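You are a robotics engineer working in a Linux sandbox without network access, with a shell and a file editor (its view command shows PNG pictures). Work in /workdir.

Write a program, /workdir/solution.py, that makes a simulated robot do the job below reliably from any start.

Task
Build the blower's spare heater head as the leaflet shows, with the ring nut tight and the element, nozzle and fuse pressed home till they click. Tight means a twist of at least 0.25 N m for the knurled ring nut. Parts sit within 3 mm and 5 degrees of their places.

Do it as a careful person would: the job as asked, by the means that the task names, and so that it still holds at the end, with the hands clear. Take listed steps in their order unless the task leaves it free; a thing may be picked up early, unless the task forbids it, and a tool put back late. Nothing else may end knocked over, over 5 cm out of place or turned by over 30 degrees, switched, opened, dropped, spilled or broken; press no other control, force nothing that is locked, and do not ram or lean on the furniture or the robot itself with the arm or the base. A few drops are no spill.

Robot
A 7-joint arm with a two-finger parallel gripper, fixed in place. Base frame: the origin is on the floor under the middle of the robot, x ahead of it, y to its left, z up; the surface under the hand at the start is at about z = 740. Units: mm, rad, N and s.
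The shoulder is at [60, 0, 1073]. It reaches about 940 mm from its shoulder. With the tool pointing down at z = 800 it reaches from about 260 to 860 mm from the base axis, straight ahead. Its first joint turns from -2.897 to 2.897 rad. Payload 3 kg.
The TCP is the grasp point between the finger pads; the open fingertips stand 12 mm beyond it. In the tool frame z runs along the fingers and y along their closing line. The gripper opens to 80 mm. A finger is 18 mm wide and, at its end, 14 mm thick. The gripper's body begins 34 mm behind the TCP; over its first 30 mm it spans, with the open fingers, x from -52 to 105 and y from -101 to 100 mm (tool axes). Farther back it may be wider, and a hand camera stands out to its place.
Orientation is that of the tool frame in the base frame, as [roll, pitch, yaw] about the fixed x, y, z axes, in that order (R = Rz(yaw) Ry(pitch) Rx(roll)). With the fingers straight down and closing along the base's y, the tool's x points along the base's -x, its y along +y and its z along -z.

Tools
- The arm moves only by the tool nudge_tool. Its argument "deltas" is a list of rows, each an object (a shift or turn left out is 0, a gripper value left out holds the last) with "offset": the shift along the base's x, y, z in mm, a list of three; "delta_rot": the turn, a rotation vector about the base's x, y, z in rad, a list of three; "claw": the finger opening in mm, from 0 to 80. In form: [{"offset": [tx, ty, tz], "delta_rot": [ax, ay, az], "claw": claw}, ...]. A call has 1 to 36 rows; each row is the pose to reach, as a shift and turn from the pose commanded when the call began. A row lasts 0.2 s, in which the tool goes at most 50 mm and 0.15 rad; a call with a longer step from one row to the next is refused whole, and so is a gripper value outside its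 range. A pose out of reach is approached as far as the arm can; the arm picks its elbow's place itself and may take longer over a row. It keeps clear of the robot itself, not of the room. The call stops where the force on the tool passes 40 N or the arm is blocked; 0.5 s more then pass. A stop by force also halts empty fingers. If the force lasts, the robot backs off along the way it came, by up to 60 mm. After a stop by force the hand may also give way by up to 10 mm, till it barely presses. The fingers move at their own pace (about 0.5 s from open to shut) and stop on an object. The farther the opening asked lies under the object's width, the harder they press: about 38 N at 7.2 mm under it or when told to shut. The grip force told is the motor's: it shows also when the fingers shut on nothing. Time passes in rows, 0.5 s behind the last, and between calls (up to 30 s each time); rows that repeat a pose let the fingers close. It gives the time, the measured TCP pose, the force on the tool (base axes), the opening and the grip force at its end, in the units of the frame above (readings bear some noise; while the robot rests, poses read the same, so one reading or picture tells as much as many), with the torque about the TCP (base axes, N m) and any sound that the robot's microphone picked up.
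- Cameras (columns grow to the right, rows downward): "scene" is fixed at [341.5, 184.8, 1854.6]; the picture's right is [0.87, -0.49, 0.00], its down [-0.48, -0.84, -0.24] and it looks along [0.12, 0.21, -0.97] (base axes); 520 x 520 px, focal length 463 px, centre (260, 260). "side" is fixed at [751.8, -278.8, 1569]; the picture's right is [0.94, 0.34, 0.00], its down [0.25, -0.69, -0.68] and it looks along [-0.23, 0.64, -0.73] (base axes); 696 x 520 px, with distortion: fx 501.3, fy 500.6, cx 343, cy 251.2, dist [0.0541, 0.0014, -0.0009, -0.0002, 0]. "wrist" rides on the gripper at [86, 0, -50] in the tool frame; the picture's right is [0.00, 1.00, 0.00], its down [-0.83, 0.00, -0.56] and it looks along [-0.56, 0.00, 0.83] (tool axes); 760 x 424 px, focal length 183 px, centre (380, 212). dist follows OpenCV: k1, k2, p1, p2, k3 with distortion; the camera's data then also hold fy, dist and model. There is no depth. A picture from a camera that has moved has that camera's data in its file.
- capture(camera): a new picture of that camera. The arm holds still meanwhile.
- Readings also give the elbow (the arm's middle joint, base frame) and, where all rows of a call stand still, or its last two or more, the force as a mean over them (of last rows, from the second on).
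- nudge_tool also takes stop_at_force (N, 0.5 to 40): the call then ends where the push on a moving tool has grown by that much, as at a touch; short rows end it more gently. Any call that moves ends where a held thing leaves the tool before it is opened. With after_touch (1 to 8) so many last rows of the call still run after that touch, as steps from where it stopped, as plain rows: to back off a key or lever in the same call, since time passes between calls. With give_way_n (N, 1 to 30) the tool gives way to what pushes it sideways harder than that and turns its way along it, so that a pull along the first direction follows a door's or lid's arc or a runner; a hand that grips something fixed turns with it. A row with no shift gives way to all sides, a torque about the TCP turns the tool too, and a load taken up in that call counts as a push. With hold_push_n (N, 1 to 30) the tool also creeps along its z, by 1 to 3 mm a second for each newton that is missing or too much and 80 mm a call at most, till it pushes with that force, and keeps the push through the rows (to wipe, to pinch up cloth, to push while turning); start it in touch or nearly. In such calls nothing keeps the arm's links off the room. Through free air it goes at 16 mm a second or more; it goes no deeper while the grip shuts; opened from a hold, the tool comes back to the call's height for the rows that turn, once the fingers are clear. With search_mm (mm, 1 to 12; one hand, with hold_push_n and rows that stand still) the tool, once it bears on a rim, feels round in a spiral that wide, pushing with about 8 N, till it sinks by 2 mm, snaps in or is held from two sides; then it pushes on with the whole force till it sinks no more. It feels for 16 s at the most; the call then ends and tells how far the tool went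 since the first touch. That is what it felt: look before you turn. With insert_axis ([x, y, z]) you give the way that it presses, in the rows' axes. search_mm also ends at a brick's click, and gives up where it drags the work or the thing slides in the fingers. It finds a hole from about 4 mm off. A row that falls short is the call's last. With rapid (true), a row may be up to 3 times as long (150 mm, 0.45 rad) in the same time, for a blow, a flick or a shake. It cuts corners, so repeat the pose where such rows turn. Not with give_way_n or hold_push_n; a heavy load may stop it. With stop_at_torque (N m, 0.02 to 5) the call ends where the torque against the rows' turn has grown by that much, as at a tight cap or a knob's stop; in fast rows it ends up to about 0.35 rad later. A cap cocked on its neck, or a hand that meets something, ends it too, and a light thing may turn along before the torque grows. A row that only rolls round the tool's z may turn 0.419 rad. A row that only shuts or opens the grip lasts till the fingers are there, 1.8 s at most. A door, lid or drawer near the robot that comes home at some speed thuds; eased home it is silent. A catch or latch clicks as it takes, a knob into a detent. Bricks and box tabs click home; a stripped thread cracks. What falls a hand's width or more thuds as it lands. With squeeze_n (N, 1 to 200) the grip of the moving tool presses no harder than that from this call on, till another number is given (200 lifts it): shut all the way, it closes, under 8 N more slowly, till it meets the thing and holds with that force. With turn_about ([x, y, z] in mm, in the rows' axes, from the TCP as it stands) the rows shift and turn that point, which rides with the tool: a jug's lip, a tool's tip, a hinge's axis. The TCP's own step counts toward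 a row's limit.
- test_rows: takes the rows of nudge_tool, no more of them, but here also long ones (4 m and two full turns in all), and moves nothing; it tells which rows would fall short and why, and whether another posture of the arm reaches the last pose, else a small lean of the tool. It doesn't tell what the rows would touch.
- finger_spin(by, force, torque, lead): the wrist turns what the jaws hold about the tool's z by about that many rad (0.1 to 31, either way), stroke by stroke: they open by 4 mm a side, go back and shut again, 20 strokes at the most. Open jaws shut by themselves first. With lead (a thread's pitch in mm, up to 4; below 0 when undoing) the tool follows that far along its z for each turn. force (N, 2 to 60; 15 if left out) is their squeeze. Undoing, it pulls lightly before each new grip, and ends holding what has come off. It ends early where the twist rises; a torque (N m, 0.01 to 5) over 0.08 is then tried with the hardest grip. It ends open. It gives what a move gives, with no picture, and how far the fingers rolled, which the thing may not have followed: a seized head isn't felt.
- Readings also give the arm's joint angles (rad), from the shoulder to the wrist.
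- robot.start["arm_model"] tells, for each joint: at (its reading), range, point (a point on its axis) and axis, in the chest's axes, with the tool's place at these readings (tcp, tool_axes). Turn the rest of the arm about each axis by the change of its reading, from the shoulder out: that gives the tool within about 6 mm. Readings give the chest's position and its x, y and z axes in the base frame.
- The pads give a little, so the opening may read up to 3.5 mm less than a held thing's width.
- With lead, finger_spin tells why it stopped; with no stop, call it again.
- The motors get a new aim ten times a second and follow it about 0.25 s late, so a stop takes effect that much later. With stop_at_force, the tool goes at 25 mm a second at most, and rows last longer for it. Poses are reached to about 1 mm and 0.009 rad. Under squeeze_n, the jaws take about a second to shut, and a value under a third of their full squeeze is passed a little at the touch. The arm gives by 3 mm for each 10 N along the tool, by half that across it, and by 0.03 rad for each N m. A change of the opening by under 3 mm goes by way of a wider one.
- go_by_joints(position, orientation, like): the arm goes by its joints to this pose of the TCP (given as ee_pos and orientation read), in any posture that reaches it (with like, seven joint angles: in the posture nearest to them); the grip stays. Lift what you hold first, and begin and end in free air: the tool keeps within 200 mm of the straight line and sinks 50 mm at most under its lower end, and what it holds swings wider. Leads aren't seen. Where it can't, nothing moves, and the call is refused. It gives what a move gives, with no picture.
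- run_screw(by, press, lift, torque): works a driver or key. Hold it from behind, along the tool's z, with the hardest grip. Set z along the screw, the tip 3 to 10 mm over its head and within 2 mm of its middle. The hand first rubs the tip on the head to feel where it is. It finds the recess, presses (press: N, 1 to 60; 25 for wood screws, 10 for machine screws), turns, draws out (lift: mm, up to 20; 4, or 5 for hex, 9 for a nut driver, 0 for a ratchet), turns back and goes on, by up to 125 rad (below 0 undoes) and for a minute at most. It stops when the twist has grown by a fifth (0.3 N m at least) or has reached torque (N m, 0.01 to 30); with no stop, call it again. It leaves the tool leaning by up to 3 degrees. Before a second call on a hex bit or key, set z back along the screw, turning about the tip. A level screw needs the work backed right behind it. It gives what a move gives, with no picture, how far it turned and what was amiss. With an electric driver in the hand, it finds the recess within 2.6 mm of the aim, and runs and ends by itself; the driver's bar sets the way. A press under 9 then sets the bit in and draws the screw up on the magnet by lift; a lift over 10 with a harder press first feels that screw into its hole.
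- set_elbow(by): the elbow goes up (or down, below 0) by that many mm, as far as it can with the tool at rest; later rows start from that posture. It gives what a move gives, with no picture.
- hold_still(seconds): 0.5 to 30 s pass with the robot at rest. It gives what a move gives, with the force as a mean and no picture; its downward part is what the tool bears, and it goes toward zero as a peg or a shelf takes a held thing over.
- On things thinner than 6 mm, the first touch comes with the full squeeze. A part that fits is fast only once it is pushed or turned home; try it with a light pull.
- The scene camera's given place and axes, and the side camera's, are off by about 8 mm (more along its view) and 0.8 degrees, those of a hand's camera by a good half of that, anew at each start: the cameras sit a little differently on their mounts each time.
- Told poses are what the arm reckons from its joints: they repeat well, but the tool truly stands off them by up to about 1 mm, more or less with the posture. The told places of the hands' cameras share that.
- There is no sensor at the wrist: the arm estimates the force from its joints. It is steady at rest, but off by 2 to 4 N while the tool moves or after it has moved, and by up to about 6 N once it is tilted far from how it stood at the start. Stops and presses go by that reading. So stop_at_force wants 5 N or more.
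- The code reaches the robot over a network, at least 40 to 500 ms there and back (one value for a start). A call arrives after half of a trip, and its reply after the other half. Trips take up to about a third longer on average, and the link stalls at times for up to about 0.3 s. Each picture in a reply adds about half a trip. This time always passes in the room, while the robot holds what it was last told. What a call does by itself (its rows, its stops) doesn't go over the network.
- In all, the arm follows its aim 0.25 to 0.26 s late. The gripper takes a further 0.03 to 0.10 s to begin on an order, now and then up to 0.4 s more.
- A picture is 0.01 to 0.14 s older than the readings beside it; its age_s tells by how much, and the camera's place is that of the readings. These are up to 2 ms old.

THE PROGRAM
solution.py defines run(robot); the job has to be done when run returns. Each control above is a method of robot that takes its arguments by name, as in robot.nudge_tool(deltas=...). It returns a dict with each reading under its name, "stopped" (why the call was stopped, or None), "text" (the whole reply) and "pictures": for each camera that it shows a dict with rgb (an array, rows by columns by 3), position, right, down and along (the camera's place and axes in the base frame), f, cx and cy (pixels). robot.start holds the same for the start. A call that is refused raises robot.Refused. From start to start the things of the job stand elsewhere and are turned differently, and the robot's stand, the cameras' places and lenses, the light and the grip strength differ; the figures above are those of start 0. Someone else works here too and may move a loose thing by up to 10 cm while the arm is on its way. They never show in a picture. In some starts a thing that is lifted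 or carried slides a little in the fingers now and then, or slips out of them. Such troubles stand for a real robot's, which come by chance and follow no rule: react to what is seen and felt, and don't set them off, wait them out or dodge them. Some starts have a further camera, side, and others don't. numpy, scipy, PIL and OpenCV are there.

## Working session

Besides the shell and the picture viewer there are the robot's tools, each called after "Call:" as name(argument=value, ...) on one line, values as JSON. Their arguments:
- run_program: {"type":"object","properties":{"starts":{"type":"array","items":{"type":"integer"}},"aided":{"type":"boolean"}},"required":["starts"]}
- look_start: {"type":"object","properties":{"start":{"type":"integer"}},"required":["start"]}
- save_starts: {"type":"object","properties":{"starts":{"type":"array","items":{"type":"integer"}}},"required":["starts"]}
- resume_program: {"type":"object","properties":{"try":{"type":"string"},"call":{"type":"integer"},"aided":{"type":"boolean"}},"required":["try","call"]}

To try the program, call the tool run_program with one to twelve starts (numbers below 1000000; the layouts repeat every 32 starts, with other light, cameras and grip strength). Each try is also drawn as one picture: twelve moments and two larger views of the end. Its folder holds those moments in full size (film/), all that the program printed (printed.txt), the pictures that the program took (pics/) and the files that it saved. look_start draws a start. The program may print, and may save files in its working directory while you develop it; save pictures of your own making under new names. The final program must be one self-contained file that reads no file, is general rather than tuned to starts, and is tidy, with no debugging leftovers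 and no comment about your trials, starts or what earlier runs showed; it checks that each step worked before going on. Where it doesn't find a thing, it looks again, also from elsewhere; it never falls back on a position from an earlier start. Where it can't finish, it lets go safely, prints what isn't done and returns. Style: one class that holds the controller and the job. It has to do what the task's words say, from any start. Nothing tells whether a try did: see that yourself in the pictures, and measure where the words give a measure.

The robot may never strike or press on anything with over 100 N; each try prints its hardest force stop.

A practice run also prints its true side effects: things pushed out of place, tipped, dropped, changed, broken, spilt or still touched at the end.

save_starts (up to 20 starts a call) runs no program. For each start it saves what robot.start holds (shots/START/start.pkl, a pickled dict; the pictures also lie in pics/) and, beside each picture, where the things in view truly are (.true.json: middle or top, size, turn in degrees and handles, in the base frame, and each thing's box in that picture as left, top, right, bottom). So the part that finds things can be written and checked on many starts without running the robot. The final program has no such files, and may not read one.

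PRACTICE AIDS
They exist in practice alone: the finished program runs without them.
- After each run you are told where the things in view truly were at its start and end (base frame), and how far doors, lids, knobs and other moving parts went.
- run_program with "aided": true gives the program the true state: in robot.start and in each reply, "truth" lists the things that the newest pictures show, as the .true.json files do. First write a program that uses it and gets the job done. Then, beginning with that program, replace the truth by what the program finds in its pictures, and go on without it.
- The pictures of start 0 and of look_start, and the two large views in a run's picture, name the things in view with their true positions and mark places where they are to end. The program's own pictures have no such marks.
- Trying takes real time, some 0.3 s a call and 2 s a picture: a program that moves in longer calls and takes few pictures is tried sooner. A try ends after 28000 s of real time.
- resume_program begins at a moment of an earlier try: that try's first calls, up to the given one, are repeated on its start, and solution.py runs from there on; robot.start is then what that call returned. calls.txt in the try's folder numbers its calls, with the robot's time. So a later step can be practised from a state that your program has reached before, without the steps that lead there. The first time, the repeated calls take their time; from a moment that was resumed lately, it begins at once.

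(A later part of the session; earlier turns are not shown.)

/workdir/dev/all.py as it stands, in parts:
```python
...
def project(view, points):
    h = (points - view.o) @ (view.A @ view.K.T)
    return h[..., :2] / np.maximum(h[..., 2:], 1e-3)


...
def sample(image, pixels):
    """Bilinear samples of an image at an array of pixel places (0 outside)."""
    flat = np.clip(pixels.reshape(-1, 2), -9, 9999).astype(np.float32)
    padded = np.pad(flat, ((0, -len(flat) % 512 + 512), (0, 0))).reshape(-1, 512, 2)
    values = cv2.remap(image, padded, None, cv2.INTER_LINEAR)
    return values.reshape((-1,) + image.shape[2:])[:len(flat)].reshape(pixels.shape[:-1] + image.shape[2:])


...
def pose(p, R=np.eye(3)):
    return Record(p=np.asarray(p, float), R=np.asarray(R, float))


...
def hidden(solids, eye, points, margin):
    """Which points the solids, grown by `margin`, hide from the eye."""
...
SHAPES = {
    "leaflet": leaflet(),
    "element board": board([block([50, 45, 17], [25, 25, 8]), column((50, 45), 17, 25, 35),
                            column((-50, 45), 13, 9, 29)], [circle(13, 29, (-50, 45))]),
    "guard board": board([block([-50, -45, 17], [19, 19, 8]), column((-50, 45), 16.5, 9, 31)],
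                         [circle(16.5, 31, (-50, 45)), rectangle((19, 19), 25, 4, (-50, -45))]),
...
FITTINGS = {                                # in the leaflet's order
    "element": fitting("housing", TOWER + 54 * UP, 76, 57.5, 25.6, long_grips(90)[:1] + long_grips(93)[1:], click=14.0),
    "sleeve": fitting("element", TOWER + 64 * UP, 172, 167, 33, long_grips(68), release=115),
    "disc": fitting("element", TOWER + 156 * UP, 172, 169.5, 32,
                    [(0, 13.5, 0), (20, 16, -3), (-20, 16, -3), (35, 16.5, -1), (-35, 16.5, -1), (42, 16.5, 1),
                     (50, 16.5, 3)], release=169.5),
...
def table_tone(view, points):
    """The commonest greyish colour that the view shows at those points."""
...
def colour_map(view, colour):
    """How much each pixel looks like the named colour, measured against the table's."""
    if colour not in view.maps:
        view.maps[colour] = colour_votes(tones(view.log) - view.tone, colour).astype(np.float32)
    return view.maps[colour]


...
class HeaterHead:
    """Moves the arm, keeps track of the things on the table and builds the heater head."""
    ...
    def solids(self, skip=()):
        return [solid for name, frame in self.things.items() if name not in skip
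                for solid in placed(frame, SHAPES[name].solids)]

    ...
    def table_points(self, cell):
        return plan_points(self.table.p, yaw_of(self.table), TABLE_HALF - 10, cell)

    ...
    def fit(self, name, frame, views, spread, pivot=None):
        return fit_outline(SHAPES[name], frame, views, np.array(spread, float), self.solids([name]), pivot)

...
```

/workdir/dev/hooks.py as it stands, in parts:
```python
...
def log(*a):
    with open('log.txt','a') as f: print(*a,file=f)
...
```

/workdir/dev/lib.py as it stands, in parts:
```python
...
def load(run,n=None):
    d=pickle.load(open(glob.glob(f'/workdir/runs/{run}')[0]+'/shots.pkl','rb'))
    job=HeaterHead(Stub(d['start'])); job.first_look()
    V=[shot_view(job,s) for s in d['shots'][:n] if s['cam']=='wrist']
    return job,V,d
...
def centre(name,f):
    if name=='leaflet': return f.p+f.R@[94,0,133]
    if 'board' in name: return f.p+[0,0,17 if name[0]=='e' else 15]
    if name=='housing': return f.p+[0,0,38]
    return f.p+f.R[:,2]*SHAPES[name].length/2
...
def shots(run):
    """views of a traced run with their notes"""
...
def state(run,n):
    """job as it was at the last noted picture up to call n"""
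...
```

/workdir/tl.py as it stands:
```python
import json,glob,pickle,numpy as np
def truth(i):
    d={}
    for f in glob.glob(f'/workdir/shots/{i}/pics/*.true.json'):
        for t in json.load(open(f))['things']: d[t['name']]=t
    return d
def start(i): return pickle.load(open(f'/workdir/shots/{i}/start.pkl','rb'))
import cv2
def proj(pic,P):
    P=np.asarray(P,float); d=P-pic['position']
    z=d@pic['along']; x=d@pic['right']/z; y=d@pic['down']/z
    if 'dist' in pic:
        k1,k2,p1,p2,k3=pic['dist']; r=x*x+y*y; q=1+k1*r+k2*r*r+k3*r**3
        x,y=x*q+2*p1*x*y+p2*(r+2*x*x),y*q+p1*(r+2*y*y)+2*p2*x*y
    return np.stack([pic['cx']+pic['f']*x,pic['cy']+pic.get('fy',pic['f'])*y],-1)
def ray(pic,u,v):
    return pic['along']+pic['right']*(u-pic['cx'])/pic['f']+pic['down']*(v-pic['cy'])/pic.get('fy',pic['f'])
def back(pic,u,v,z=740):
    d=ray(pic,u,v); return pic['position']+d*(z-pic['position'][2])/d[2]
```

Call:
run_program(starts=[34,36,38,40,43,44,45,55,58,62], aided=true)

```text
start 34: the program ran to its end; ended at 1480 s after 699 calls; force stops 0; side effects: none; picture: runs/031_start34/film.png
truly, at the start (base frame, mm): heater housing middle [601.0, 425.0, 778.0], turned 44.0 degrees; mica sleeve middle [244.0, 744.0, 794.0], turned -92.0 degrees; diffuser disc middle [303.0, 566.0, 755.0], turned -160.0 degrees; ribbed guard middle [648.0, 314.0, 769.0], turned -134.0 degrees; heating element middle [385.0, 671.0, 810.0], turned -57.0 degrees; knurled ring nut middle [593.0, 233.0, 750.0], turned -159.0 degrees; copper nozzle middle [491.0, 287.0, 766.0], turned 127.0 degrees; thermal fuse middle [643.0, 95.0, 760.0], turned -113.0 degrees; guard board middle [762.0, 154.0, 755.0], turned -45.0 degrees
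truly, at the end (base frame, mm): heater housing middle [564.0, 396.0, 778.0], turned 41.0 degrees; mica sleeve middle [559.0, 378.0, 849.0], turned -96.0 degrees; diffuser disc middle [559.0, 378.0, 902.0], turned -42.0 degrees; ribbed guard middle [560.0, 378.0, 876.0], turned 40.0 degrees; heating element middle [560.0, 378.0, 853.0], turned -143.0 degrees; knurled ring nut middle [560.0, 378.0, 814.0], turned -169.0 degrees; copper nozzle middle [560.0, 378.0, 947.0], turned 131.0 degrees; thermal fuse middle [607.0, 419.0, 791.0], turned -117.0 degrees; guard board middle [762.0, 154.0, 755.0], turned -45.0 degrees; element board middle [320.0, 688.0, 757.0], turned -57.0 degrees
The heater head is built.
1480 s

start 36: the program ran to its end; ended at 1043 s after 514 calls; force stops 3, the hardest at 52 N; side effects: none; picture: runs/031_start36/film.png
truly, at the start (base frame, mm): heater housing middle [527.0, -7.0, 778.0], turned 3.0 degrees; mica sleeve middle [553.0, 380.0, 794.0], turned -139.0 degrees; diffuser disc middle [738.0, 274.0, 746.0], turned 29.0 degrees; ribbed guard middle [678.0, -373.0, 809.0], turned -150.0 degrees; heating element middle [647.0, 257.0, 810.0], turned -87.0 degrees; knurled ring nut middle [677.0, -464.0, 759.0], turned 168.0 degrees; copper nozzle middle [698.0, -86.0, 766.0], turned -57.0 degrees; thermal fuse middle [486.0, -473.0, 760.0], turned -128.0 degrees; element board middle [599.0, 305.0, 757.0], turned -87.0 degrees
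truly, at the end (base frame, mm): heater housing middle [527.0, -7.0, 778.0], turned 3.0 degrees; mica sleeve middle [615.0, 165.0, 756.0], turned 98.0 degrees; diffuser disc middle [555.0, 9.0, 760.0], turned 33.0 degrees; ribbed guard middle [678.0, -373.0, 809.0], turned -150.0 degrees; heating element middle [502.0, 176.0, 753.0], turned -81.0 degrees; knurled ring nut middle [677.0, -464.0, 759.0], turned 168.0 degrees; copper nozzle middle [698.0, -86.0, 766.0], turned -57.0 degrees; thermal fuse middle [486.0, -473.0, 760.0], turned -128.0 degrees; element board middle [599.0, 305.0, 757.0], turned -87.0 degrees
Stopped because the disc can't be put on. Not done: disc, guard, nut, nozzle, fuse, tightening, last check.
1043 s

start 38: the program ran to its end; ended at 1271 s after 670 calls; force stops 0; side effects: none; picture: runs/031_start38/film.png
truly, at the start (base frame, mm): heater housing middle [604.0, 127.0, 778.0], turned -154.0 degrees; mica sleeve middle [569.0, 361.0, 785.0], turned 40.0 degrees; diffuser disc middle [528.0, 278.0, 746.0], turned -109.0 degrees; ribbed guard middle [791.0, 61.0, 800.0], turned -137.0 degrees; heating element middle [675.0, 451.0, 810.0], turned -99.0 degrees; knurled ring nut middle [605.0, -183.0, 759.0], turned -111.0 degrees; copper nozzle middle [803.0, -195.0, 766.0], turned -134.0 degrees; thermal fuse middle [684.0, 11.0, 760.0], turned -106.0 degrees; element board middle [638.0, 507.0, 757.0], turned -99.0 degrees
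truly, at the end (base frame, mm): heater housing middle [606.0, 132.0, 778.0], turned -159.0 degrees; mica sleeve middle [616.0, 146.0, 849.0], turned 42.0 degrees; diffuser disc middle [616.0, 146.0, 902.0], turned -122.0 degrees; ribbed guard middle [616.0, 147.0, 876.0], turned -144.0 degrees; heating element middle [617.0, 146.0, 853.0], turned 22.0 degrees; knurled ring nut middle [617.0, 146.0, 814.0], turned -128.0 degrees; copper nozzle middle [616.0, 147.0, 948.0], turned -121.0 degrees; thermal fuse middle [559.0, 124.0, 791.0], turned 57.0 degrees; guard board middle [598.0, -152.0, 755.0], turned -90.0 degrees
The heater head is built.
1271 s

start 40: the program ran to its end; ended at 843 s after 458 calls; force stops 0; side effects: none; picture: runs/031_start40/film.png
truly, at the start (base frame, mm): heater housing middle [668.0, -2.0, 778.0], turned -126.0 degrees; mica sleeve middle [479.0, 282.0, 785.0], turned -99.0 degrees; diffuser disc middle [448.0, 216.0, 746.0], turned -123.0 degrees; ribbed guard middle [479.0, -198.0, 800.0], turned 18.0 degrees; heating element middle [665.0, 187.0, 810.0], turned -98.0 degrees; knurled ring nut middle [452.0, -512.0, 750.0], turned 72.0 degrees; copper nozzle middle [772.0, -270.0, 766.0], turned -80.0 degrees; thermal fuse middle [682.0, -169.0, 760.0], turned 24.0 degrees; guard board middle [598.0, -402.0, 755.0], turned -90.0 degrees
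truly, at the end (base frame, mm): heater housing middle [668.0, -1.0, 778.0], turned -125.0 degrees; mica sleeve middle [667.0, 17.0, 849.0], turned -100.0 degrees; diffuser disc middle [668.0, 17.0, 902.0], turned -145.0 degrees; ribbed guard middle [668.0, 17.0, 876.0], turned 26.0 degrees; heating element middle [668.0, 17.0, 853.0], turned -125.0 degrees; knurled ring nut middle [668.0, 17.0, 814.0], turned 71.0 degrees; copper nozzle middle [667.0, 17.0, 947.0], turned -160.0 degrees; thermal fuse middle [633.0, -34.0, 791.0], turned 33.0 degrees; element board middle [627.0, 242.0, 757.0], turned -98.0 degrees; guard board middle [598.0, -402.0, 755.0], turned -90.0 degrees
The heater head is built.
843 s

start 43: the program ran to its end; ended at 1659 s after 676 calls; force stops 0; side effects: none; picture: runs/031_start43/film.png
truly, at the start (base frame, mm): heater housing middle [597.0, -67.0, 778.0], turned 128.0 degrees; mica sleeve middle [700.0, 111.0, 785.0], turned 6.0 degrees; diffuser disc middle [454.0, -4.0, 746.0], turned 16.0 degrees; ribbed guard middle [421.0, -267.0, 800.0], turned 6.0 degrees; heating element middle [605.0, 257.0, 810.0], turned -65.0 degrees; knurled ring nut middle [508.0, -447.0, 757.0], turned -31.0 degrees; copper nozzle middle [595.0, -249.0, 766.0], turned 106.0 degrees; thermal fuse middle [478.0, -209.0, 760.0], turned 174.0 degrees; element board middle [543.0, 284.0, 757.0], turned -65.0 degrees
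truly, at the end (base frame, mm): heater housing middle [597.0, -67.0, 778.0], turned 128.0 degrees; mica sleeve middle [700.0, 111.0, 785.0], turned 6.0 degrees; diffuser disc middle [454.0, -4.0, 746.0], turned 16.0 degrees; ribbed guard middle [421.0, -267.0, 800.0], turned 6.0 degrees; heating element middle [796.0, 145.0, 753.0], turned 0.0 degrees; knurled ring nut middle [508.0, -447.0, 757.0], turned -31.0 degrees; copper nozzle middle [595.0, -249.0, 766.0], turned 106.0 degrees; thermal fuse middle [478.0, -209.0, 760.0], turned 174.0 degrees; heater leaflet middle [904.0, 193.0, 873.0], turned -90.0 degrees; element board middle [543.0, 284.0, 757.0], turned -65.0 degrees
Stopped because the element can't be put on. Not done: element, sleeve, disc, guard, nut, nozzle, fuse, tightening, last check.
1658 s

start 44: the program ran to its end; ended at 1293 s after 632 calls; force stops 0; side effects: none; picture: runs/031_start44/film.png
truly, at the start (base frame, mm): heater housing middle [653.0, 228.0, 778.0], turned 146.0 degrees; mica sleeve middle [507.0, 426.0, 785.0], turned 97.0 degrees; diffuser disc middle [509.0, 365.0, 746.0], turned 134.0 degrees; ribbed guard middle [418.0, 19.0, 800.0], turned -88.0 degrees; heating element middle [640.0, 515.0, 810.0], turned -99.0 degrees; knurled ring nut middle [495.0, 68.0, 750.0], turned 110.0 degrees; copper nozzle middle [831.0, -269.0, 766.0], turned 113.0 degrees; thermal fuse middle [511.0, -145.0, 769.0], turned 52.0 degrees; guard board middle [598.0, -152.0, 755.0], turned -90.0 degrees
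truly, at the end (base frame, mm): heater housing middle [655.0, 228.0, 778.0], turned 138.0 degrees; diffuser disc middle [672.0, 225.0, 902.0], turned 121.0 degrees; ribbed guard middle [672.0, 225.0, 876.0], turned -100.0 degrees; heating element middle [672.0, 225.0, 853.0], turned 140.0 degrees; knurled ring nut middle [672.0, 225.0, 814.0], turned 78.0 degrees; copper nozzle middle [672.0, 225.0, 947.0], turned 122.0 degrees; thermal fuse middle [626.0, 267.0, 791.0], turned 146.0 degrees; guard board middle [598.0, -152.0, 755.0], turned -90.0 degrees; element board middle [604.0, 572.0, 757.0], turned -99.0 degrees; heater leaflet middle [901.0, 393.0, 873.0], turned -91.0 degrees
The heater head is built.
1292 s

start 45: the program ran to its end; ended at 512 s after 274 calls; force stops 0; side effects: none; picture: runs/031_start45/film.png
truly, at the start (base frame, mm): heater housing middle [668.0, 178.0, 778.0], turned 1.0 degrees; mica sleeve middle [459.0, 463.0, 785.0], turned -105.0 degrees; diffuser disc middle [586.0, 426.0, 752.0], turned 7.0 degrees; ribbed guard middle [525.0, 53.0, 800.0], turned 173.0 degrees; heating element middle [654.0, 480.0, 810.0], turned -91.0 degrees; knurled ring nut middle [733.0, -114.0, 750.0], turned 85.0 degrees; copper nozzle middle [749.0, -269.0, 766.0], turned 14.0 degrees; thermal fuse middle [737.0, 14.0, 760.0], turned 34.0 degrees; guard board middle [592.0, -170.0, 755.0], turned -88.0 degrees
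truly, at the end (base frame, mm): heater housing middle [668.0, 178.0, 778.0], turned 1.0 degrees; mica sleeve middle [652.0, 168.0, 849.0], turned -105.0 degrees; diffuser disc middle [653.0, 168.0, 902.0], turned -1.0 degrees; ribbed guard middle [652.0, 169.0, 877.0], turned 173.0 degrees; heating element middle [653.0, 168.0, 853.0], turned 1.0 degrees; knurled ring nut middle [783.0, -19.0, 769.0], turned 1.0 degrees; copper nozzle middle [749.0, -269.0, 766.0], turned 14.0 degrees; thermal fuse middle [561.0, -50.0, 748.0], turned -167.0 degrees; heater leaflet middle [905.0, 410.0, 873.0], turned -83.0 degrees
Stopped because the hand can't get at the nut. Not done: nut, nozzle, fuse, tightening, last check.
512 s

start 55: the program ran to its end; ended at 687 s after 321 calls; force stops 0; side effects: none; picture: runs/031_start55/film.png
truly, at the start (base frame, mm): heater housing middle [483.0, 357.0, 778.0], turned 123.0 degrees; mica sleeve middle [556.0, 461.0, 785.0], turned -101.0 degrees; diffuser disc middle [257.0, 746.0, 746.0], turned 142.0 degrees; ribbed guard middle [669.0, 454.0, 800.0], turned -92.0 degrees; heating element middle [406.0, 588.0, 810.0], turned -45.0 degrees; knurled ring nut middle [680.0, 300.0, 750.0], turned -141.0 degrees; copper nozzle middle [917.0, 81.0, 775.0], turned -154.0 degrees; thermal fuse middle [801.0, 93.0, 769.0], turned -80.0 degrees
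truly, at the end (base frame, mm): heater housing middle [483.0, 357.0, 778.0], turned 124.0 degrees; mica sleeve middle [593.0, 431.0, 757.0], turned -57.0 degrees; diffuser disc middle [257.0, 746.0, 746.0], turned 142.0 degrees; ribbed guard middle [669.0, 454.0, 800.0], turned -92.0 degrees; heating element middle [521.0, 129.0, 753.0], turned 136.0 degrees; knurled ring nut middle [680.0, 300.0, 750.0], turned -141.0 degrees; copper nozzle middle [917.0, 81.0, 775.0], turned -154.0 degrees; thermal fuse middle [801.0, 93.0, 769.0], turned -80.0 degrees; guard board middle [834.0, 86.0, 755.0], turned -42.0 degrees
Stopped because the housing can't be made out. Not done: sleeve, disc, guard, nut, nozzle, fuse, tightening, last check.
687 s

start 58: the program ran to its end; ended at 2231 s after 1045 calls; force stops 0; side effects: none; picture: runs/031_start58/film.png
truly, at the start (base frame, mm): heater housing middle [695.0, 96.0, 778.0], turned -88.0 degrees; mica sleeve middle [633.0, 179.0, 768.0], turned -171.0 degrees; diffuser disc middle [493.0, 141.0, 746.0], turned -20.0 degrees; ribbed guard middle [737.0, -421.0, 800.0], turned -78.0 degrees; heating element middle [687.0, 281.0, 810.0], turned -97.0 degrees; knurled ring nut middle [533.0, -246.0, 758.0], turned -168.0 degrees; copper nozzle middle [492.0, -370.0, 771.0], turned -65.0 degrees; thermal fuse middle [644.0, -48.0, 760.0], turned -59.0 degrees; guard board middle [598.0, -352.0, 755.0], turned -90.0 degrees
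truly, at the end (base frame, mm): heater housing middle [694.0, 97.0, 778.0], turned -89.0 degrees; mica sleeve middle [683.0, 112.0, 849.0], turned 89.0 degrees; diffuser disc middle [684.0, 112.0, 902.0], turned -17.0 degrees; ribbed guard middle [684.0, 112.0, 876.0], turned 17.0 degrees; heating element middle [684.0, 112.0, 853.0], turned 95.0 degrees; knurled ring nut middle [684.0, 112.0, 814.0], turned 180.0 degrees; copper nozzle middle [684.0, 112.0, 947.0], turned -25.0 degrees; thermal fuse middle [685.0, 50.0, 791.0], turned -106.0 degrees; element board middle [648.0, 336.0, 757.0], turned -97.0 degrees; heater leaflet middle [878.0, 283.0, 873.0], turned -89.0 degrees; guard board middle [598.0, -352.0, 755.0], turned -90.0 degrees
The heater head is built.
2230 s

start 62: the program ran to its end; ended at 586 s after 316 calls; force stops 0; side effects: none; picture: runs/031_start62/film.png
truly, at the start (base frame, mm): heater housing middle [618.0, 460.0, 778.0], turned 38.0 degrees; mica sleeve middle [535.0, 591.0, 785.0], turned -167.0 degrees; diffuser disc middle [416.0, 368.0, 746.0], turned 169.0 degrees; ribbed guard middle [867.0, 222.0, 809.0], turned -119.0 degrees; heating element middle [455.0, 677.0, 810.0], turned -44.0 degrees; knurled ring nut middle [763.0, 67.0, 755.0], turned 144.0 degrees; copper nozzle middle [769.0, 295.0, 766.0], turned 18.0 degrees; thermal fuse middle [952.0, 92.0, 769.0], turned 39.0 degrees
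truly, at the end (base frame, mm): heater housing middle [549.0, 402.0, 778.0], turned 24.0 degrees; mica sleeve middle [539.0, 386.0, 849.0], turned 169.0 degrees; diffuser disc middle [539.0, 386.0, 902.0], turned 168.0 degrees; ribbed guard middle [539.0, 385.0, 877.0], turned -121.0 degrees; heating element middle [539.0, 387.0, 853.0], turned -157.0 degrees; knurled ring nut middle [735.0, 91.0, 755.0], turned 144.0 degrees; copper nozzle middle [769.0, 295.0, 766.0], turned 18.0 degrees; thermal fuse middle [952.0, 92.0, 769.0], turned 39.0 degrees; element board middle [388.0, 679.0, 757.0], turned -44.0 degrees
Stopped because the hand can't get at the nut. Not done: nut, nozzle, fuse, tightening, last check.
586 s
```

```bash
cd /workdir; ./lg 031_start36 'DROP|>>|inspect|search|take|insert|feed|set_down|loss|END|poke|FAILED|None|find_pins|shove|handling' | cut -c1-190 | head -90
```

```text
DROPS {'guard': 1 'disc': 1 'sleeve': 1}
 37 86.4 inspect element [648.8 256.8 812.2] y-87.0 t0.0 sup 0.51 Telement [647 257 810] y-87 t0 [751 869]
 47 103.7 measure_grip None w25.4 [-0.4 0. 90.31] ax0.11 -> [-1.01 -0.06 90.95] ax0.48 near 0.49/75 best 0.55 n8 element [648.3 256.6 870.7] y-87.0 t0.4 Telement [647 258 869] y-87 t0 [810 9
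 47 103.7 take element True c0.1 w25.4 q[0.4 0.48 0.02 1.85 -0.01 0.81 -1.99]
 51 110.0 measure_grip None w25.4 [-1.01 -0.06 90.95] ax0.48 -> [-1.48 -0.05 91.19] ax0.74 near 0.58/77 best 0.58 n1 element [513.4 -16.9 906.4] y-177.3 t0.2 Telement [514 -16 905] y-177 t1 
 60 126.2 feed True
 >> 62 128.3 ['heard: snap']
 68 134.3 insert element True c1
 75 146.1 inspect sleeve [553.7 379.6 794.4] y0.0 t0.0 sup 0.62 Tsleeve [553 380 794] y-139 t0 [749 840]
 84 159.7 measure_grip None w32.0 [0.13 -0. 68.24] ax-0.05 -> [0.02 -0.05 68.39] ax0.02 near 0.66/91 best 0.66 n8 sleeve [553.3 379.4 853.7] y-0.0 t0.3 Tsleeve [553 380 854] y-139 t0 [808 90
 84 159.7 take sleeve True c0.0 w32.0 q[0.73 0.48 -0.08 1.94 0.06 0.73 -0.96]
 >> 85 162.9 ['heard: thud']
 85 DROP sleeve [549.6 125.2 973.3] 8 16
 87 165.1 travel FAILED [513.15 -17.46 1012.33] gap 155.0 q[0.47 0.01 -0.22 2.33 0.01 0.8 -1.35]
 90 167.8 note_loss sleeve at [549.8 125.7 973.5]
 90 167.8 line_up None q[0.47 0.01 -0.22 2.33 0.01 0.8 -1.35]
 90 167.8 insert sleeve False c1
 101 187.9 search sleeve [554.8 159.2 785.3] y0.0 t0.0 Tsleeve [555 159 785] y-138 t0 [740 831]
 107 201.0 inspect sleeve [554.6 158.9 785.3] y0.0 t0.0 sup 0.63 Tsleeve [555 159 785] y-138 t0 [740 831]
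 116 215.9 measure_grip None w32.8 [0.24 -0. 67.89] ax-0.18 -> [0.13 -0. 68.07] ax-0.07 near 0.64/89 best 0.64 n8 sleeve [554.3 158.6 845.5] y-0.0 t0.1 Tsleeve [555 159 846] y-138 t0 [800 89
 116 215.9 take sleeve True c0.0 w32.8 q[0.33 0.25 -0.02 2.33 0.02 0.55 -1.01]
 119 221.0 measure_grip None w32.8 [0.13 -0. 68.07] ax-0.07 -> [0.02 -0.02 68.07] ax-0.00 near 0.64/89 best 0.64 n1 sleeve [512.9 -17.2 989.8] y2.6 t0.3 Tsleeve [513 -17 990] y-135 t0 [944 1
 125 232.1 feed True
 133 245.7 insert sleeve True c1
 140 259.6 inspect disc [737.5 274.1 745.1] y1.5 t0.0 sup 0.73 Tdisc [738 274 746] y29 t0 [740 752]
 149 274.3 measure_grip None w30.8 [-0.43 -0. 12.94] ax0.11 -> [-0.56 -0.01 12.87] ax0.07 near 0.60/39 best 0.61 n4 disc [738.1 274.1 805.5] y1.6 t0.1 Tdisc [738 274 806] y29 t0 [800 812]
 149 274.3 take disc True c0.1 w30.8 q[0.38 0.89 0. 1.39 -0.01 0.86 0.1]
 >> 150 278.8 ['heard: thud']
 150 DROP disc [513.5 -17.5 956.8] 14 16
 152 280.9 travel FAILED [513.36 -17.26 956.82] gap 0.7 q[0.07 -0.1 -0.11 2.52 -0.02 0.73 -0.33]
 155 283.4 note_loss disc at [513.7 -17.2 956.9]
 155 283.4 line_up None q[0.07 -0.1 -0.11 2.52 -0.02 0.73 -0.33]
 155 283.4 insert disc False c1
 161 292.3 inspect disc [515. -21. 887.1] y2.8 t0.0 sup 0.41 Tdisc [555 9 760] y33 t0 [754 766]
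 >> 167 303.6 ['heard: pop']
 170 307.6 measure_grip None w32.4 [0.21 0. 13.48] ax-0.11 -> [-2.04 -0. 10.22] ax-0.29 near 0.24/40 best 0.48 n23 disc [514.1 -19.7 950.4] y2.8 t0.2 Tdisc [555 9 760] y33 t0 [754 766]
 170 307.6 take disc True c3.4 w32.4 q[0.14 -0.1 -0.19 2.52 -0.03 0.73 -1.91]
 173 310.6 measure_grip None w32.4 [-2.04 -0. 10.22] ax-0.29 -> [-2.01 -0. 10.25] ax-0.29 near 0.46/40 best 0.46 n1 disc [513.5 -17.3 949.1] y2.8 t0.2 Tdisc [555 9 760] y33 t0 [754 766]
 179 322.9 travel FAILED [458.62 -2.66 894.94] gap 6.8 q[0.09 -0.14 -0.08 2.88 0.24 0.16 -0.48]
 182 325.9 inspect housing [528.2 -7. 778.] y2.9 t0.0 sup 0.49 Thousing [527 -7 778] y3 t0 [740 816]
 >> 183 329.4 ['stopped in row 9: the force on the tool passed its limit at 40 N (the readings are from after the stop); the commanded pose is now the measured one']
 183 329.4 travel FAILED [511.68 -17.85 954.23] gap 31.2 q[-0.04 -0.15 -0. 2.5 0.02 0.77 -0.11]
 185 330.6 measure_grip None w31.6 [-2.01 -0. 10.25] ax-0.29 -> [-2. 0. 10.22] ax-0.17 near 0.41/39 best 0.51 n22 disc [519.8 -16.2 978.3] y-101.9 t1.4 Tdisc [555 9 760] y33 t0 [754 766]
 >> 186 333.0 ['stopped in row 3: the force on the tool passed its limit at 52 N (the readings are from after the stop); the commanded pose is now the measured one']
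 186 333.0 travel FAILED [458.72 -3.14 894.99] gap 119.3 q[-0.02 -0.23 -0.01 2.62 0.04 0.63 -0.19]
 >> 187 334.3 ['stopped in row 3: the force on the tool passed its limit at 40 N (the readings are from after the stop); the commanded pose is now the measured one']
 187 334.3 travel FAILED [450.62 -2.49 903.84] gap 75.5 q[-0.04 -0.23 0.02 2.68 0.01 0.61 -0.03]
 >> 188 335.9 ['stopped in row 4: the held thing left the tool; the commanded pose is now the measured one']
 188 335.9 travel FAILED [519.87 -6.69 943.84] gap 3.7 q[-0.02 -0.05 0. 2.51 0. 0.68 -0.29]
 195 347.6 inspect housing [527.7 -7. 778.] y2.7 t0.0 sup 0.49 Thousing [527 -7 778] y3 t0 [740 816]
 199 353.5 note_loss disc at [514.2 -19.3 954.]
 199 353.5 line_up None q[-0.02 -0.09 -0.03 2.52 -0. 0.73 -1.93]
 199 353.5 insert disc False c0
 214 379.5 search disc [578. 48.3 766.7] y-172.4 t90.0 Tdisc [555 9 760] y33 t0 [754 766]
 220 397.1 inspect disc [566.5 45.3 777.4] y-93.0 t122.9 sup 0.46 Tdisc [555 9 760] y33 t0 [754 766]
 >> 225 413.9 ["stopped in row 10: F
 227 416.8 take disc False c4.3 w45.2 q[0.03 0.41 0.01 2.02 0.12 1.12 -1.5]
 233 428.1 inspect disc [562.5 40.5 780.4] y-113.0 t77.6 sup 0.54 Tdisc [555 9 760] y33 t0 [754 766]
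 233 428.1 plan_grasp disc None
 233 428.1 plan_handling disc [-5.5 -0. 9.7] ax90.00 c10.3
 >> 238 446.2 ["stopped in row 10: F
 240 449.2 take disc False c10.3 w45.2 q[0.18 0.46 -0.01 1.96 -0.25 1.24 -1.48]
 246 460.8 inspect disc [561.5 41.3 781.4] y-30.4 t80.5 sup 0.56 Tdisc [555 9 760] y33 t0 [754 766]
 246 460.8 plan_shove disc (array([561.64 18.01 791.21]) array([0. 80. 0.]))
 249 475.4 confirm None disc [561.5 41.3 781.4] y-30.4 t80.5 d[0. 0. 0.] sup 0.00/0 Tdisc [555 9 760] y33 t0 [754 766]
 262 505.3 search disc [573.9 109.9 762.3] y-59.8 t75.7 Tdisc [555 9 760] y33 t0 [754 766]
 269 522.4 inspect disc [575.3 107.1 766.3] y-2.5 t87.1 sup 0.45 Tdisc [555 9 760] y33 t0 [754 766]
 >> 274 538.9 ["stopped in row 12: F
 276 541.8 take disc False c1.1 w44.5 q[0.53 0.59 -0.03 1.96 -0.89 1.31 -0.55]
 284 555.8 inspect disc [556.4 106.1 766.8] y-175.0 t88.3 sup 0.57 Tdisc [555 9 760] y33 t0 [754 766]
 >> 289 573.7 ["stopped in row 12: F
 291 576.6 take disc False c1.0 w44.5 q[0.54 0.56 -0.05 2.03 -0.87 1.28 -0.52]
 299 591.5 inspect disc [554.3 105.7 766.1] y-178.5 t90.0 sup 0.54 Tdisc [555 9 760] y33 t0 [754 766]
 299 591.5 plan_shove disc (array([587.2  87.26 773.09]) array([-69.28 40.  0.]))
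 >> 305 610.0 ["stopped in row 18: F
 316 631.6 search disc [473.9 130.6 762.5] y-45.6 t104.6 Tdisc [555 9 760] y33 t0 [754 766]
 323 648.2 inspect disc [475.6 127.8 764.3] y-11.2 t93.5 sup 0.49 Tdisc [555 9 760] y33 t0 [754 766]
 323 648.2 plan_grasp disc None
 323 648.2 plan_handling disc [5.17 0. 1.88] ax-70.00 c5.0
 >> 329 666.4 ["stopped in row 11: F
 331 669.3 take disc False c5.0 w44.9 q[0.34 0.15 0. 2.59 -1.16 0.49 -0.29]
 339 682.4 inspect disc [474.9 127.3 766.2] y-159.0 t88.1 sup 0.51 Tdisc [555 9 760] y33 t0 [754 766]
 347 702.9 take disc False c1.1 w45.2 q[0.59 0.44 0.03 2.28 -0.94 1.22 -0.39]
 355 716.5 inspect disc [480.9 148.7 783.1] y150.1 t71.6 sup 0.49 Tdisc [555 9 760] y33 t0 [754 766]
 355 716.5 plan_shove disc (array([524.45 146.66 792.09]) array([-80. 0. 0.]))
 365 736.3 inspect disc [482.9 152.4 793.2] y169.2 t82.0 sup 0.48 Tdisc [555 9 760] y33 t0 [754 766]
 369 745.3 take disc False c0.0 w44.9 q[0.77 0.66 0. 2.03 -0.95 1.7 -0.11]
 376 758.4 inspect disc [485.8 154. 795.3] y173.9 t84.0 sup 0.51 Tdisc [555 9 760] y33 t0 [754 766]
 379 767.2 take disc False c0.0 w44.9 q[0.98 0.69 -0.22 2.02 -0.88 1.64 -0.16]
 386 780.4 inspect disc [486.7 154.1 796.3] y178.7 t84.2 sup 0.51 Tdisc [555 9 760] y33 t0 [754 766]
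```

```bash
cd /workdir; P='DROP|>>|inspect|search|take|insert|feed|set_down|loss|END|poke|FAILED|None$|find_pins|shove|handling'; ./lg 031_start43 "$P" | grep -v measure_grip | cut -c1-170 | head -32; echo; ./lg 031_start55 "$P" | grep -v measure_grip | cut -c1-170 | head -50
```

```text
DROPS {'fuse': 1 'sleeve': 1 'nozzle': 1}
 37 93.6 inspect element [605.9 256.7 810.] y-65.0 t0.0 sup 0.58 Telement [605 257 810] y-65 t0 [751 869]
 47 110.1 note_loss element at [606.4 256.1 900.7]
 47 110.1 take element False c0.1 w38.8 q[0.39 0.38 0.05 2.02 -0.03 0.74 -0.25]
 57 129.0 search element [795.6 217.9 753.2] y179.7 t90.0 Telement [795 219 753] y0 t90 [736 770]
 64 147.5 inspect element [795.1 217.8 753.3] y-180.0 t90.0 sup 0.62 Telement [795 219 753] y0 t90 [736 770]
 68 156.4 find_pins True element [795.1 217.8 753.3] y-0.0 t90.0 roll 159 Telement [795 219 753] y0 t90 [736 770]
 68 156.4 plan_grasp element None
 68 156.4 plan_shove element (array([789.83 297.86 762.98]) array([-0. -80. 0.]))
 86 201.8 search element [796.7 144.6 751.8] y-179.9 t90.0 Telement [796 146 753] y0 t90 [737 768]
 93 220.4 inspect element [796.9 144.4 753.2] y180.0 t90.0 sup 0.60 Telement [796 146 753] y0 t90 [737 768]
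 93 220.4 plan_shove element (array([791.67 224.49 762.88]) array([-0. -80. 0.]))
 110 260.8 search element [796.4 73.1 751.9] y179.9 t90.0 Telement [796 74 753] y0 t90 [737 768]
 117 277.7 inspect element [796.6 72.5 752.4] y-179.7 t90.0 sup 0.62 Telement [796 74 753] y0 t90 [737 768]
 121 285.6 find_pins True element [796.6 72.5 752.4] y0.2 t90.0 roll 165 Telement [796 74 753] y0 t90 [737 768]
 121 285.6 plan_grasp element None
 121 285.6 plan_shove element (array([791.36 -7.41 762.15]) array([0. 80. 0.]))
 139 332.8 search element [796.3 145.1 752.] y-0.4 t90.0 Telement [796 146 753] y0 t90 [737 768]
 146 351.8 inspect element [796.6 145.1 752.5] y-0.1 t90.0 sup 0.61 Telement [796 146 753] y0 t90 [737 768]
 150 361.6 find_pins True element [796.6 145.1 752.5] y-0.1 t90.0 roll 165 Telement [796 146 753] y0 t90 [737 768]
 150 361.6 plan_grasp element None
 150 361.6 plan_shove element (array([791.39 225.19 762.24]) array([-0. -80. 0.]))
 168 409.1 search element [796.5 72.5 752.3] y0.1 t90.0 Telement [796 73 753] y0 t90 [737 768]
 175 426.8 inspect element [796.4 71.8 752.4] y0.2 t90.0 sup 0.65 Telement [796 73 753] y0 t90 [737 768]
 175 426.8 plan_shove element (array([791.25 -8.13 762.13]) array([0. 80. 0.]))
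 192 468.1 search element [796.1 144.2 752.5] y-0.6 t90.0 Telement [796 145 753] y0 t90 [737 768]
 199 485.4 inspect element [796. 143.6 752.8] y-0.3 t90.0 sup 0.62 Telement [796 145 753] y0 t90 [737 768]
 203 495.1 find_pins True element [796. 143.6 752.8] y-0.4 t90.0 roll 165 Telement [796 145 753] y0 t90 [737 768]
 203 495.1 plan_grasp element None
 203 495.1 plan_shove element (array([790.78 223.72 762.47]) array([-0. -80. 0.]))
 221 541.3 search element [796.7 71.4 752.2] y179.9 t90.0 Telement [796 72 753] y0 t90 [737 768]
 228 558.7 inspect element [796.7 70.9 752.4] y179.7 t90.0 sup 0.65 Telement [796 72 753] y0 t90 [737 768]

DROPS {'nozzle': 1 'disc': 1 'sleeve': 1}
 35 90.4 inspect element [406. 587.9 810.4] y-45.0 t0.0 sup 0.54 Telement [406 588 810] y-45 t0 [751 869]
 44 104.7 take element True c0.0 w25.3 q[0.89 0.6 0.18 1.66 -0.13 0.89 -0.72]
 56 126.1 feed True
 >> 61 131.6 ['heard: snap']
 67 137.8 insert element True c1
 73 151.6 inspect sleeve [556.4 461.3 786.] y-0.0 t0.0 sup 0.63 Tsleeve [556 461 785] y-101 t0 [740 831]
 82 167.5 take sleeve True c0.1 w32.1 q[0.66 0.64 0.1 1.69 -0.08 0.82 -1.29]
 >> 83 170.7 ['heard: thud']
 83 DROP sleeve [499.2 350.4 1013.1] 7 10
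 85 173.0 travel FAILED [499.59 350.73 1013.] gap 0.6 q[0.55 0.1 0.13 2.09 -0.02 0.94 -1.46]
 88 175.7 note_loss sleeve at [499.6 350.8 1013.3]
 88 175.7 insert sleeve False c1
 94 184.8 inspect sleeve [499.1 354.1 843.1] y123.3 t0.0 sup 0.37 Tsleeve [593 431 757] y-57 t90 [733 780]
 97 196.6 take sleeve False c3.6 w45.8 q[0.35 0.1 0.1 2.33 1.54 0.99 -2.33]
 103 208.9 inspect sleeve [501.9 357.4 834.9] y123.2 t5.9 sup 0.39 Tsleeve [593 431 757] y-57 t90 [733 780]
 111 233.1 take sleeve False c3.5 w45.6 q[0.82 0.79 -0.11 1.1 -0.14 2.13 -0.39]
 117 243.1 inspect sleeve [502.4 357.7 831.1] y123.2 t0.0 sup 0.41 Tsleeve [593 431 757] y-57 t90 [733 780]
 >> 124 264.3 ['heard: pop']
 125 268.4 take sleeve False c3.2 w45.8 q[0.88 0.72 -0.14 1.21 -0.21 2.03 -0.38]
 131 278.4 inspect sleeve [502.1 357.5 826.7] y123.6 t0.0 sup 0.42 Tsleeve [593 431 757] y-57 t90 [733 780]
 >> 137 300.4 ['heard: snap']
 139 305.6 take sleeve False c3.2 w45.8 q[0.9 0.72 -0.16 1.22 -0.2 2.03 -0.4]
 145 317.4 inspect sleeve [501.9 357.7 836.] y123.5 t6.2 sup 0.41 Tsleeve [593 431 757] y-57 t90 [733 780]
 153 338.7 take sleeve False c3.4 w46.4 q[0.82 0.86 -0.13 1.2 -0.08 1.95 -0.36]
 159 349.9 inspect sleeve [502.1 358.4 826.8] y123.6 t6.9 sup 0.36 Tsleeve [593 431 757] y-57 t90 [733 780]
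 167 374.9 take sleeve False c3.7 w46.4 q[0.9 0.78 -0.19 1.13 -0.16 2.1 -0.51]
 173 386.6 inspect sleeve [509.3 354.4 827.] y123.6 t0.0 sup 0.43 Tsleeve [593 431 757] y-57 t90 [733 780]
 176 397.8 take sleeve False c2.9 w46.4 q[0.7 0.85 -0.18 1.24 0.31 1.93 0.17]
 184 413.0 inspect sleeve [507.8 354.6 824.7] y123.6 t0.0 sup 0.41 Tsleeve [593 431 757] y-57 t90 [733 780]
 192 433.8 take sleeve False c3.2 w45.9 q[0.7 0.85 -0.17 1.25 0.3 1.92 0.17]
 200 448.9 inspect sleeve [509.1 354.8 820.3] y123.6 t0.0 sup 0.42 Tsleeve [593 431 757] y-57 t90 [733 780]
 200 448.9 plan_shove sleeve None
 >> 206 467.2 ['heard: pop']
 208 470.4 take sleeve False c4.1 w45.8 q[0.77 0.9 -0.18 1.17 0.15 1.96 -0.01]
 216 484.8 inspect sleeve [504. 356.2 820.8] y123.0 t8.5 sup 0.47 Tsleeve [593 431 757] y-57 t90 [733 780]
 >> 224 504.5 ['heard: snap']
 >> 225 507.4 ['heard: pop']
 227 508.6 take sleeve True c4.8 w25.6 q[0.48 0.31 0.02 2.42 2.3 1.03 0.2]
 232 517.1 travel FAILED [449.15 312.45 846.87] gap 441.7 q[0.55 -0.35 0.02 2.53 1.8 0.67 1.02]
 234 521.1 travel FAILED [422.65 316.58 888.47] gap 457.6 q[0.53 -0.35 0.03 2.53 1.79 0.67 1.02]
 236 525.0 travel FAILED [432.71 311.85 895.94] gap 436.5 q[0.53 -0.35 0.04 2.53 1.8 0.67 1.02]
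 238 529.0 travel FAILED [449.15 312.45 876.87] gap 412.7 q[0.52 -0.35 0.05 2.53 1.8 0.67 1.02]
 253 560.0 search housing [482.5 357.7 778.2] y123.4 t0.0 Thousing [483 357 778] y124 t0 [740 816]
 269 593.1 search housing [482.6 358. 778.1] y123.6 t0.0 Thousing [483 357 778] y124 t0 [740 816]
 285 627.1 search housing [482.6 357.8 778.3] y123.6 t0.0 Thousing [483 357 778] y124 t0 [740 816]
 302 662.0 search housing [482.5 357.7 778.5] y123.5 t0.0 Thousing [483 357 778] y124 t0 [740 816]
 311 683.9 set_down sleeve [583.3 160.4 783.7] y-68.7 t0.1
END ['element']
```

```bash
cd /workdir; P='DROP|>>|inspect|search|take|insert|feed|set_down|loss|END|poke|FAILED|None$|find_pins|shove|handling'; ./lg 031_start45 "$P" 190 | grep -v measure_grip | cut -c1-170 | head -32; echo; ./lg 031_start62 "$P" 230| grep -v measure_grip | cut -c1-170 | head -50; for s in 34 38 40 44 58; do echo $s; ./lg 031_start$s 'DROP|loss|left the tool' | cut -c1-80 | tr '\n' ';'; echo; done
```

```text
DROPS {'element': 1 'nozzle': 1 'nut': 1}
 196 362.1 feed True
 201 366.8 insert disc True c1
 207 376.9 inspect guard [525. 53. 800.5] y-0.0 t0.0 sup 0.56 Tguard [525 53 800] y173 t0 [740 861]
 216 391.2 take guard True c0.0 w43.5 q[0.1 0.07 0.01 2.5 -0.01 0.56 -0.93]
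 >> 230 418.1 ["stopped in row 5: F
 233 422.8 feed True
 241 437.7 insert guard True c1
 248 449.7 inspect nut [733.3 -114.2 750.7] y1.5 t0.0 sup 0.60 Tnut [733 -114 750] y85 t0 [740 761]
 258 468.1 take nut True c0.2 w57.0 q[0.04 0.82 -0.04 1.61 -1.05 1.04 -0.87]
 >> 259 472.6 ['heard: thud']
 259 DROP nut [653.5 171.8 987.3] 13 16
 261 475.3 travel FAILED [653.65 171.57 987.16] gap 0.9 q[0.39 0.55 0.15 1.58 -0.8 1.58 -0.81]
 264 477.9 note_loss nut at [653.7 171.7 987.2]
 264 477.9 insert nut False c1
 272 494.4 inspect nut [658.4 165.9 814.] y1.5 t15.0 sup 0.43 Tnut [783 -19 769] y1 t90 [729 809]
 272 494.4 plan_grasp nut None
 272 494.4 plan_shove nut None
END ['element' 'sleeve' 'disc' 'guard']

DROPS {'nut': 1 'guard': 1 'sleeve': 1}
 232 416.6 search guard [693.2 340. 800.6] y0.0 t0.0 Tguard [694 339 800] y-119 t0 [740 861]
 239 431.0 inspect guard [693.2 340.1 800.9] y0.0 t0.0 sup 0.62 Tguard [694 339 800] y-119 t0 [740 861]
 248 445.7 take guard True c0.0 w42.4 q[0.36 0.72 0.17 1.48 -0.14 0.95 -0.75]
 >> 263 471.6 ["stopped in row 4: F
 270 482.4 feed True
 278 497.5 insert guard True c1
 286 510.5 inspect nut [762.2 67.5 756.3] y-1.8 t10.7 sup 0.64 Tnut [763 67 755] y144 t10 [739 772]
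 296 532.5 take nut True c0.5 w57.3 q[0.02 0.89 -0.17 1.51 1.3 1.23 0.66]
 >> 297 540.5 ['heard: thud']
 297 DROP nut [682.9 56.7 1001.4] 4 9
 305 550.5 note_loss nut at [537.9 381.5 990.8]
 305 550.5 insert nut False c1
 314 569.7 inspect nut [534.1 383.1 818.4] y25.8 t15.6 sup 0.39 Tnut [735 91 755] y144 t9 [739 771]
 314 569.7 plan_grasp nut None
 314 569.7 plan_shove nut None
END ['element' 'sleeve' 'disc' 'guard']
34
DROPS {'disc': 1 'nozzle': 1 'element': 1}; 60 DROP element [504. 516.3 920.9] 4 12; 65 141.8 note_loss element at [504.2 516.7 921.]; 196 DROP disc [539.8 403.3 947.2] 10 14; 201 399.1 note_loss disc at [539.8 403.3 947.2]; 488 DROP nozzle [561.4 378.4 989.5] 9 11; 493 1036.3 note_loss nozzle at [561.2 378.2 989.6];
38
DROPS {'sleeve': 1 'element': 1 'guard': 1}; 45 DROP element [654.5 254.6 924.8] 4 11; 50 105.7 note_loss element at [655.3 254.9 924.3]; >> 135 271.4 ['stopped in row 7: the held thing left the tool; the commanded po; 135 DROP sleeve [543.9 316. 982.9] 10 12; 140 276.0 note_loss sleeve at [541.6 319.4 982.1]; 247 DROP guard [638.3 48.2 1040.] 4 11; 252 460.6 note_loss guard at [638.4 48.2 1040.]; >> 578 1090.2 ['stopped in row 3: the held thing left the tool; the commanded p; 581 1092.7 note_loss fuse at [448.8 226.2 1041.];
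40
DROPS {'nozzle': 1 'nut': 1 'fuse': 1}; >> 191 333.0 ['heard: thud' 'stopped in row 8: the held thing left the tool; th; 191 DROP nut [519.7 -441.4 930.2] 15 22; 196 337.2 note_loss nut at [517.5 -443.8 929.8]; 346 DROP nozzle [688.7 -45. 987.5] 10 15; 351 656.3 note_loss nozzle at [688.7 -44.6 987.7];
44
DROPS {'nozzle': 1 'element': 1 'disc': 1}; 49 DROP element [675.2 287.9 931.3] 5 10; 54 118.5 note_loss element at [675.4 288.1 930.9]; 189 DROP disc [567.8 277. 897.2] 2 12; 194 396.1 note_loss disc at [567.6 276.7 896.8]; 521 DROP nozzle [733.5 -163.4 930.5] 6 21; 526 1084.9 note_loss nozzle at [733.9 -162.9 930.];
58
DROPS {'guard': 1 'element': 1 'nozzle': 1}; 48 DROP element [688.1 143.4 934.8] 4 8; 53 124.0 note_loss element at [688. 143.8 935.]; 436 DROP guard [654.4 -369.6 979.1] 2 21; 441 923.5 note_loss guard at [654.9 -369.1 979.9]; 681 DROP nozzle [684.1 111.4 990.7] 17 19; 686 1481.5 note_loss nozzle at [683.9 111.4 990.6]; >> 746 1623.4 ['stopped in row 11: the held thing left the tool; the commanded ; 749 1626.7 note_loss nozzle at [435.9 104.7 822.6]; >> 776 1698.4 ['stopped in row 11: the held thing left the tool; the commanded ; 779 1701.8 note_loss nozzle at [439. 286.1 811.6];
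```

```bash
cd /workdir && export OMP_NUM_THREADS=1 && cat > dev/mkcases.py <<'E'
exec(open('/workdir/dev/lib.py').read())
import os
out=[]
for run in sys.argv[2:]:
  for d in sorted(glob.glob(f'/workdir/runs/{run}')):
    r=os.path.basename(d)
    try: V=shots(r)
    except Exception as e: print(r,e); continue
    if not V: continue
    job=state(r,V[-1].n); seen={}
    for k,v in enumerate(V):
        for n in v.notes:
            if n.get('what')=='inspect' and n['name'] in FITTINGS and n['name'] in v.truth:
                name=n['name']; things={a:pose(*f) for a,f in n['things'].items()}; t=v.truth[name]
                err=np.linalg.norm(centre(name,things[name])-t['centre']); key=(name,err>6,tuple(np.round(np.array(t['centre'])/30)))
                seen[key]=seen.get(key,0)+1
                if seen[key]>2: continue
                W=[Record(rgb=w.rgb,K=w.K,A=w.A,o=w.o,free=w.free>.5,tone=table_tone(w,job.table_points(20.))) for w in V[k-n['views']+1:k+1]]
                out.append(Record(run=r,n=v.n,name=name,things=things,fitted=n['fitted'],last_seen=n.get('last_seen',{}),err=err,t=t,W=W,table=job.table))
pickle.dump(out,open(sys.argv[1],'wb')); print(len(out))
E
cat >> dev/lib.py <<'E'
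def cases(*files):
    for f in files:
        for c in pickle.load(open(f,'rb')):
            c.W=[Record(**{**vars(w),'free':w.free.astype(np.float32)},log=np.log(w.rgb.astype(np.float32)+8),soft=cv2.GaussianBlur(w.rgb.astype(np.float32),(0,0),.6),maps={}) for w in c.W]
            c.job=HeaterHead.__new__(HeaterHead); c.job.things=c.things; c.job.fitted=c.fitted; c.job.last_seen=dict(c.last_seen); c.job.table=c.table; c.job.held=None
            yield c
E
python dev/mkcases.py /tmp/c1.pkl '031_*' & python dev/mkcases.py /tmp/c2.pkl '024_*' '022_*' '030_*'; wait
cat > dev/t38.py <<'E'
exec(open('/workdir/dev/lib.py').read())
COL=dict(sleeve='amber',nozzle='copper',fuse='blue',guard='light',element='pale',disc='pale',nut='light'); R={}
for c in cases('/tmp/c1.pkl','/tmp/c2.pkl'):
    f=c.things[c.name]; th=SHAPES[c.name]; P=f.p+((th.skin-[0,0,th.length/2])*[.9,.9,.9]+[0,0,th.length/2])@f.R.T; vs=[]
    for v in c.W:
        px=project(v,P); ok=(sample(v.free,px)>.99)&~hidden(c.job.solids([c.name]),v.o,P,0); vs.append(sample(colour_map(v,COL[c.name]),px)[ok])
    vs=np.concatenate(vs); s=c.job.fit(c.name,f,c.W,[.01]*3+[1e-5]*3).support
    R.setdefault((c.name,c.err>6),[]).append((vs.mean() if len(vs) else 9,s))
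for k in sorted(R): print(k,' '.join(f'{a*100:.0f}/{b*100:.0f}' for a,b in sorted(R[k])))
E
python dev/t38.py
```

```text
89bash:  7832 Killed                     python dev/mkcases.py /tmp/c1.pkl '031_*'
Traceback (most recent call last):
  File "/workdir/dev/t38.py", line 3, in <module>
    for c in cases('/tmp/c1.pkl','/tmp/c2.pkl'):
             ~~~~~^^^^^^^^^^^^^^^^^^^^^^^^^^^^^
  File "<string>", line 140, in cases
FileNotFoundError: [Errno 2] No such file or directory: '/tmp/c1.pkl'
```

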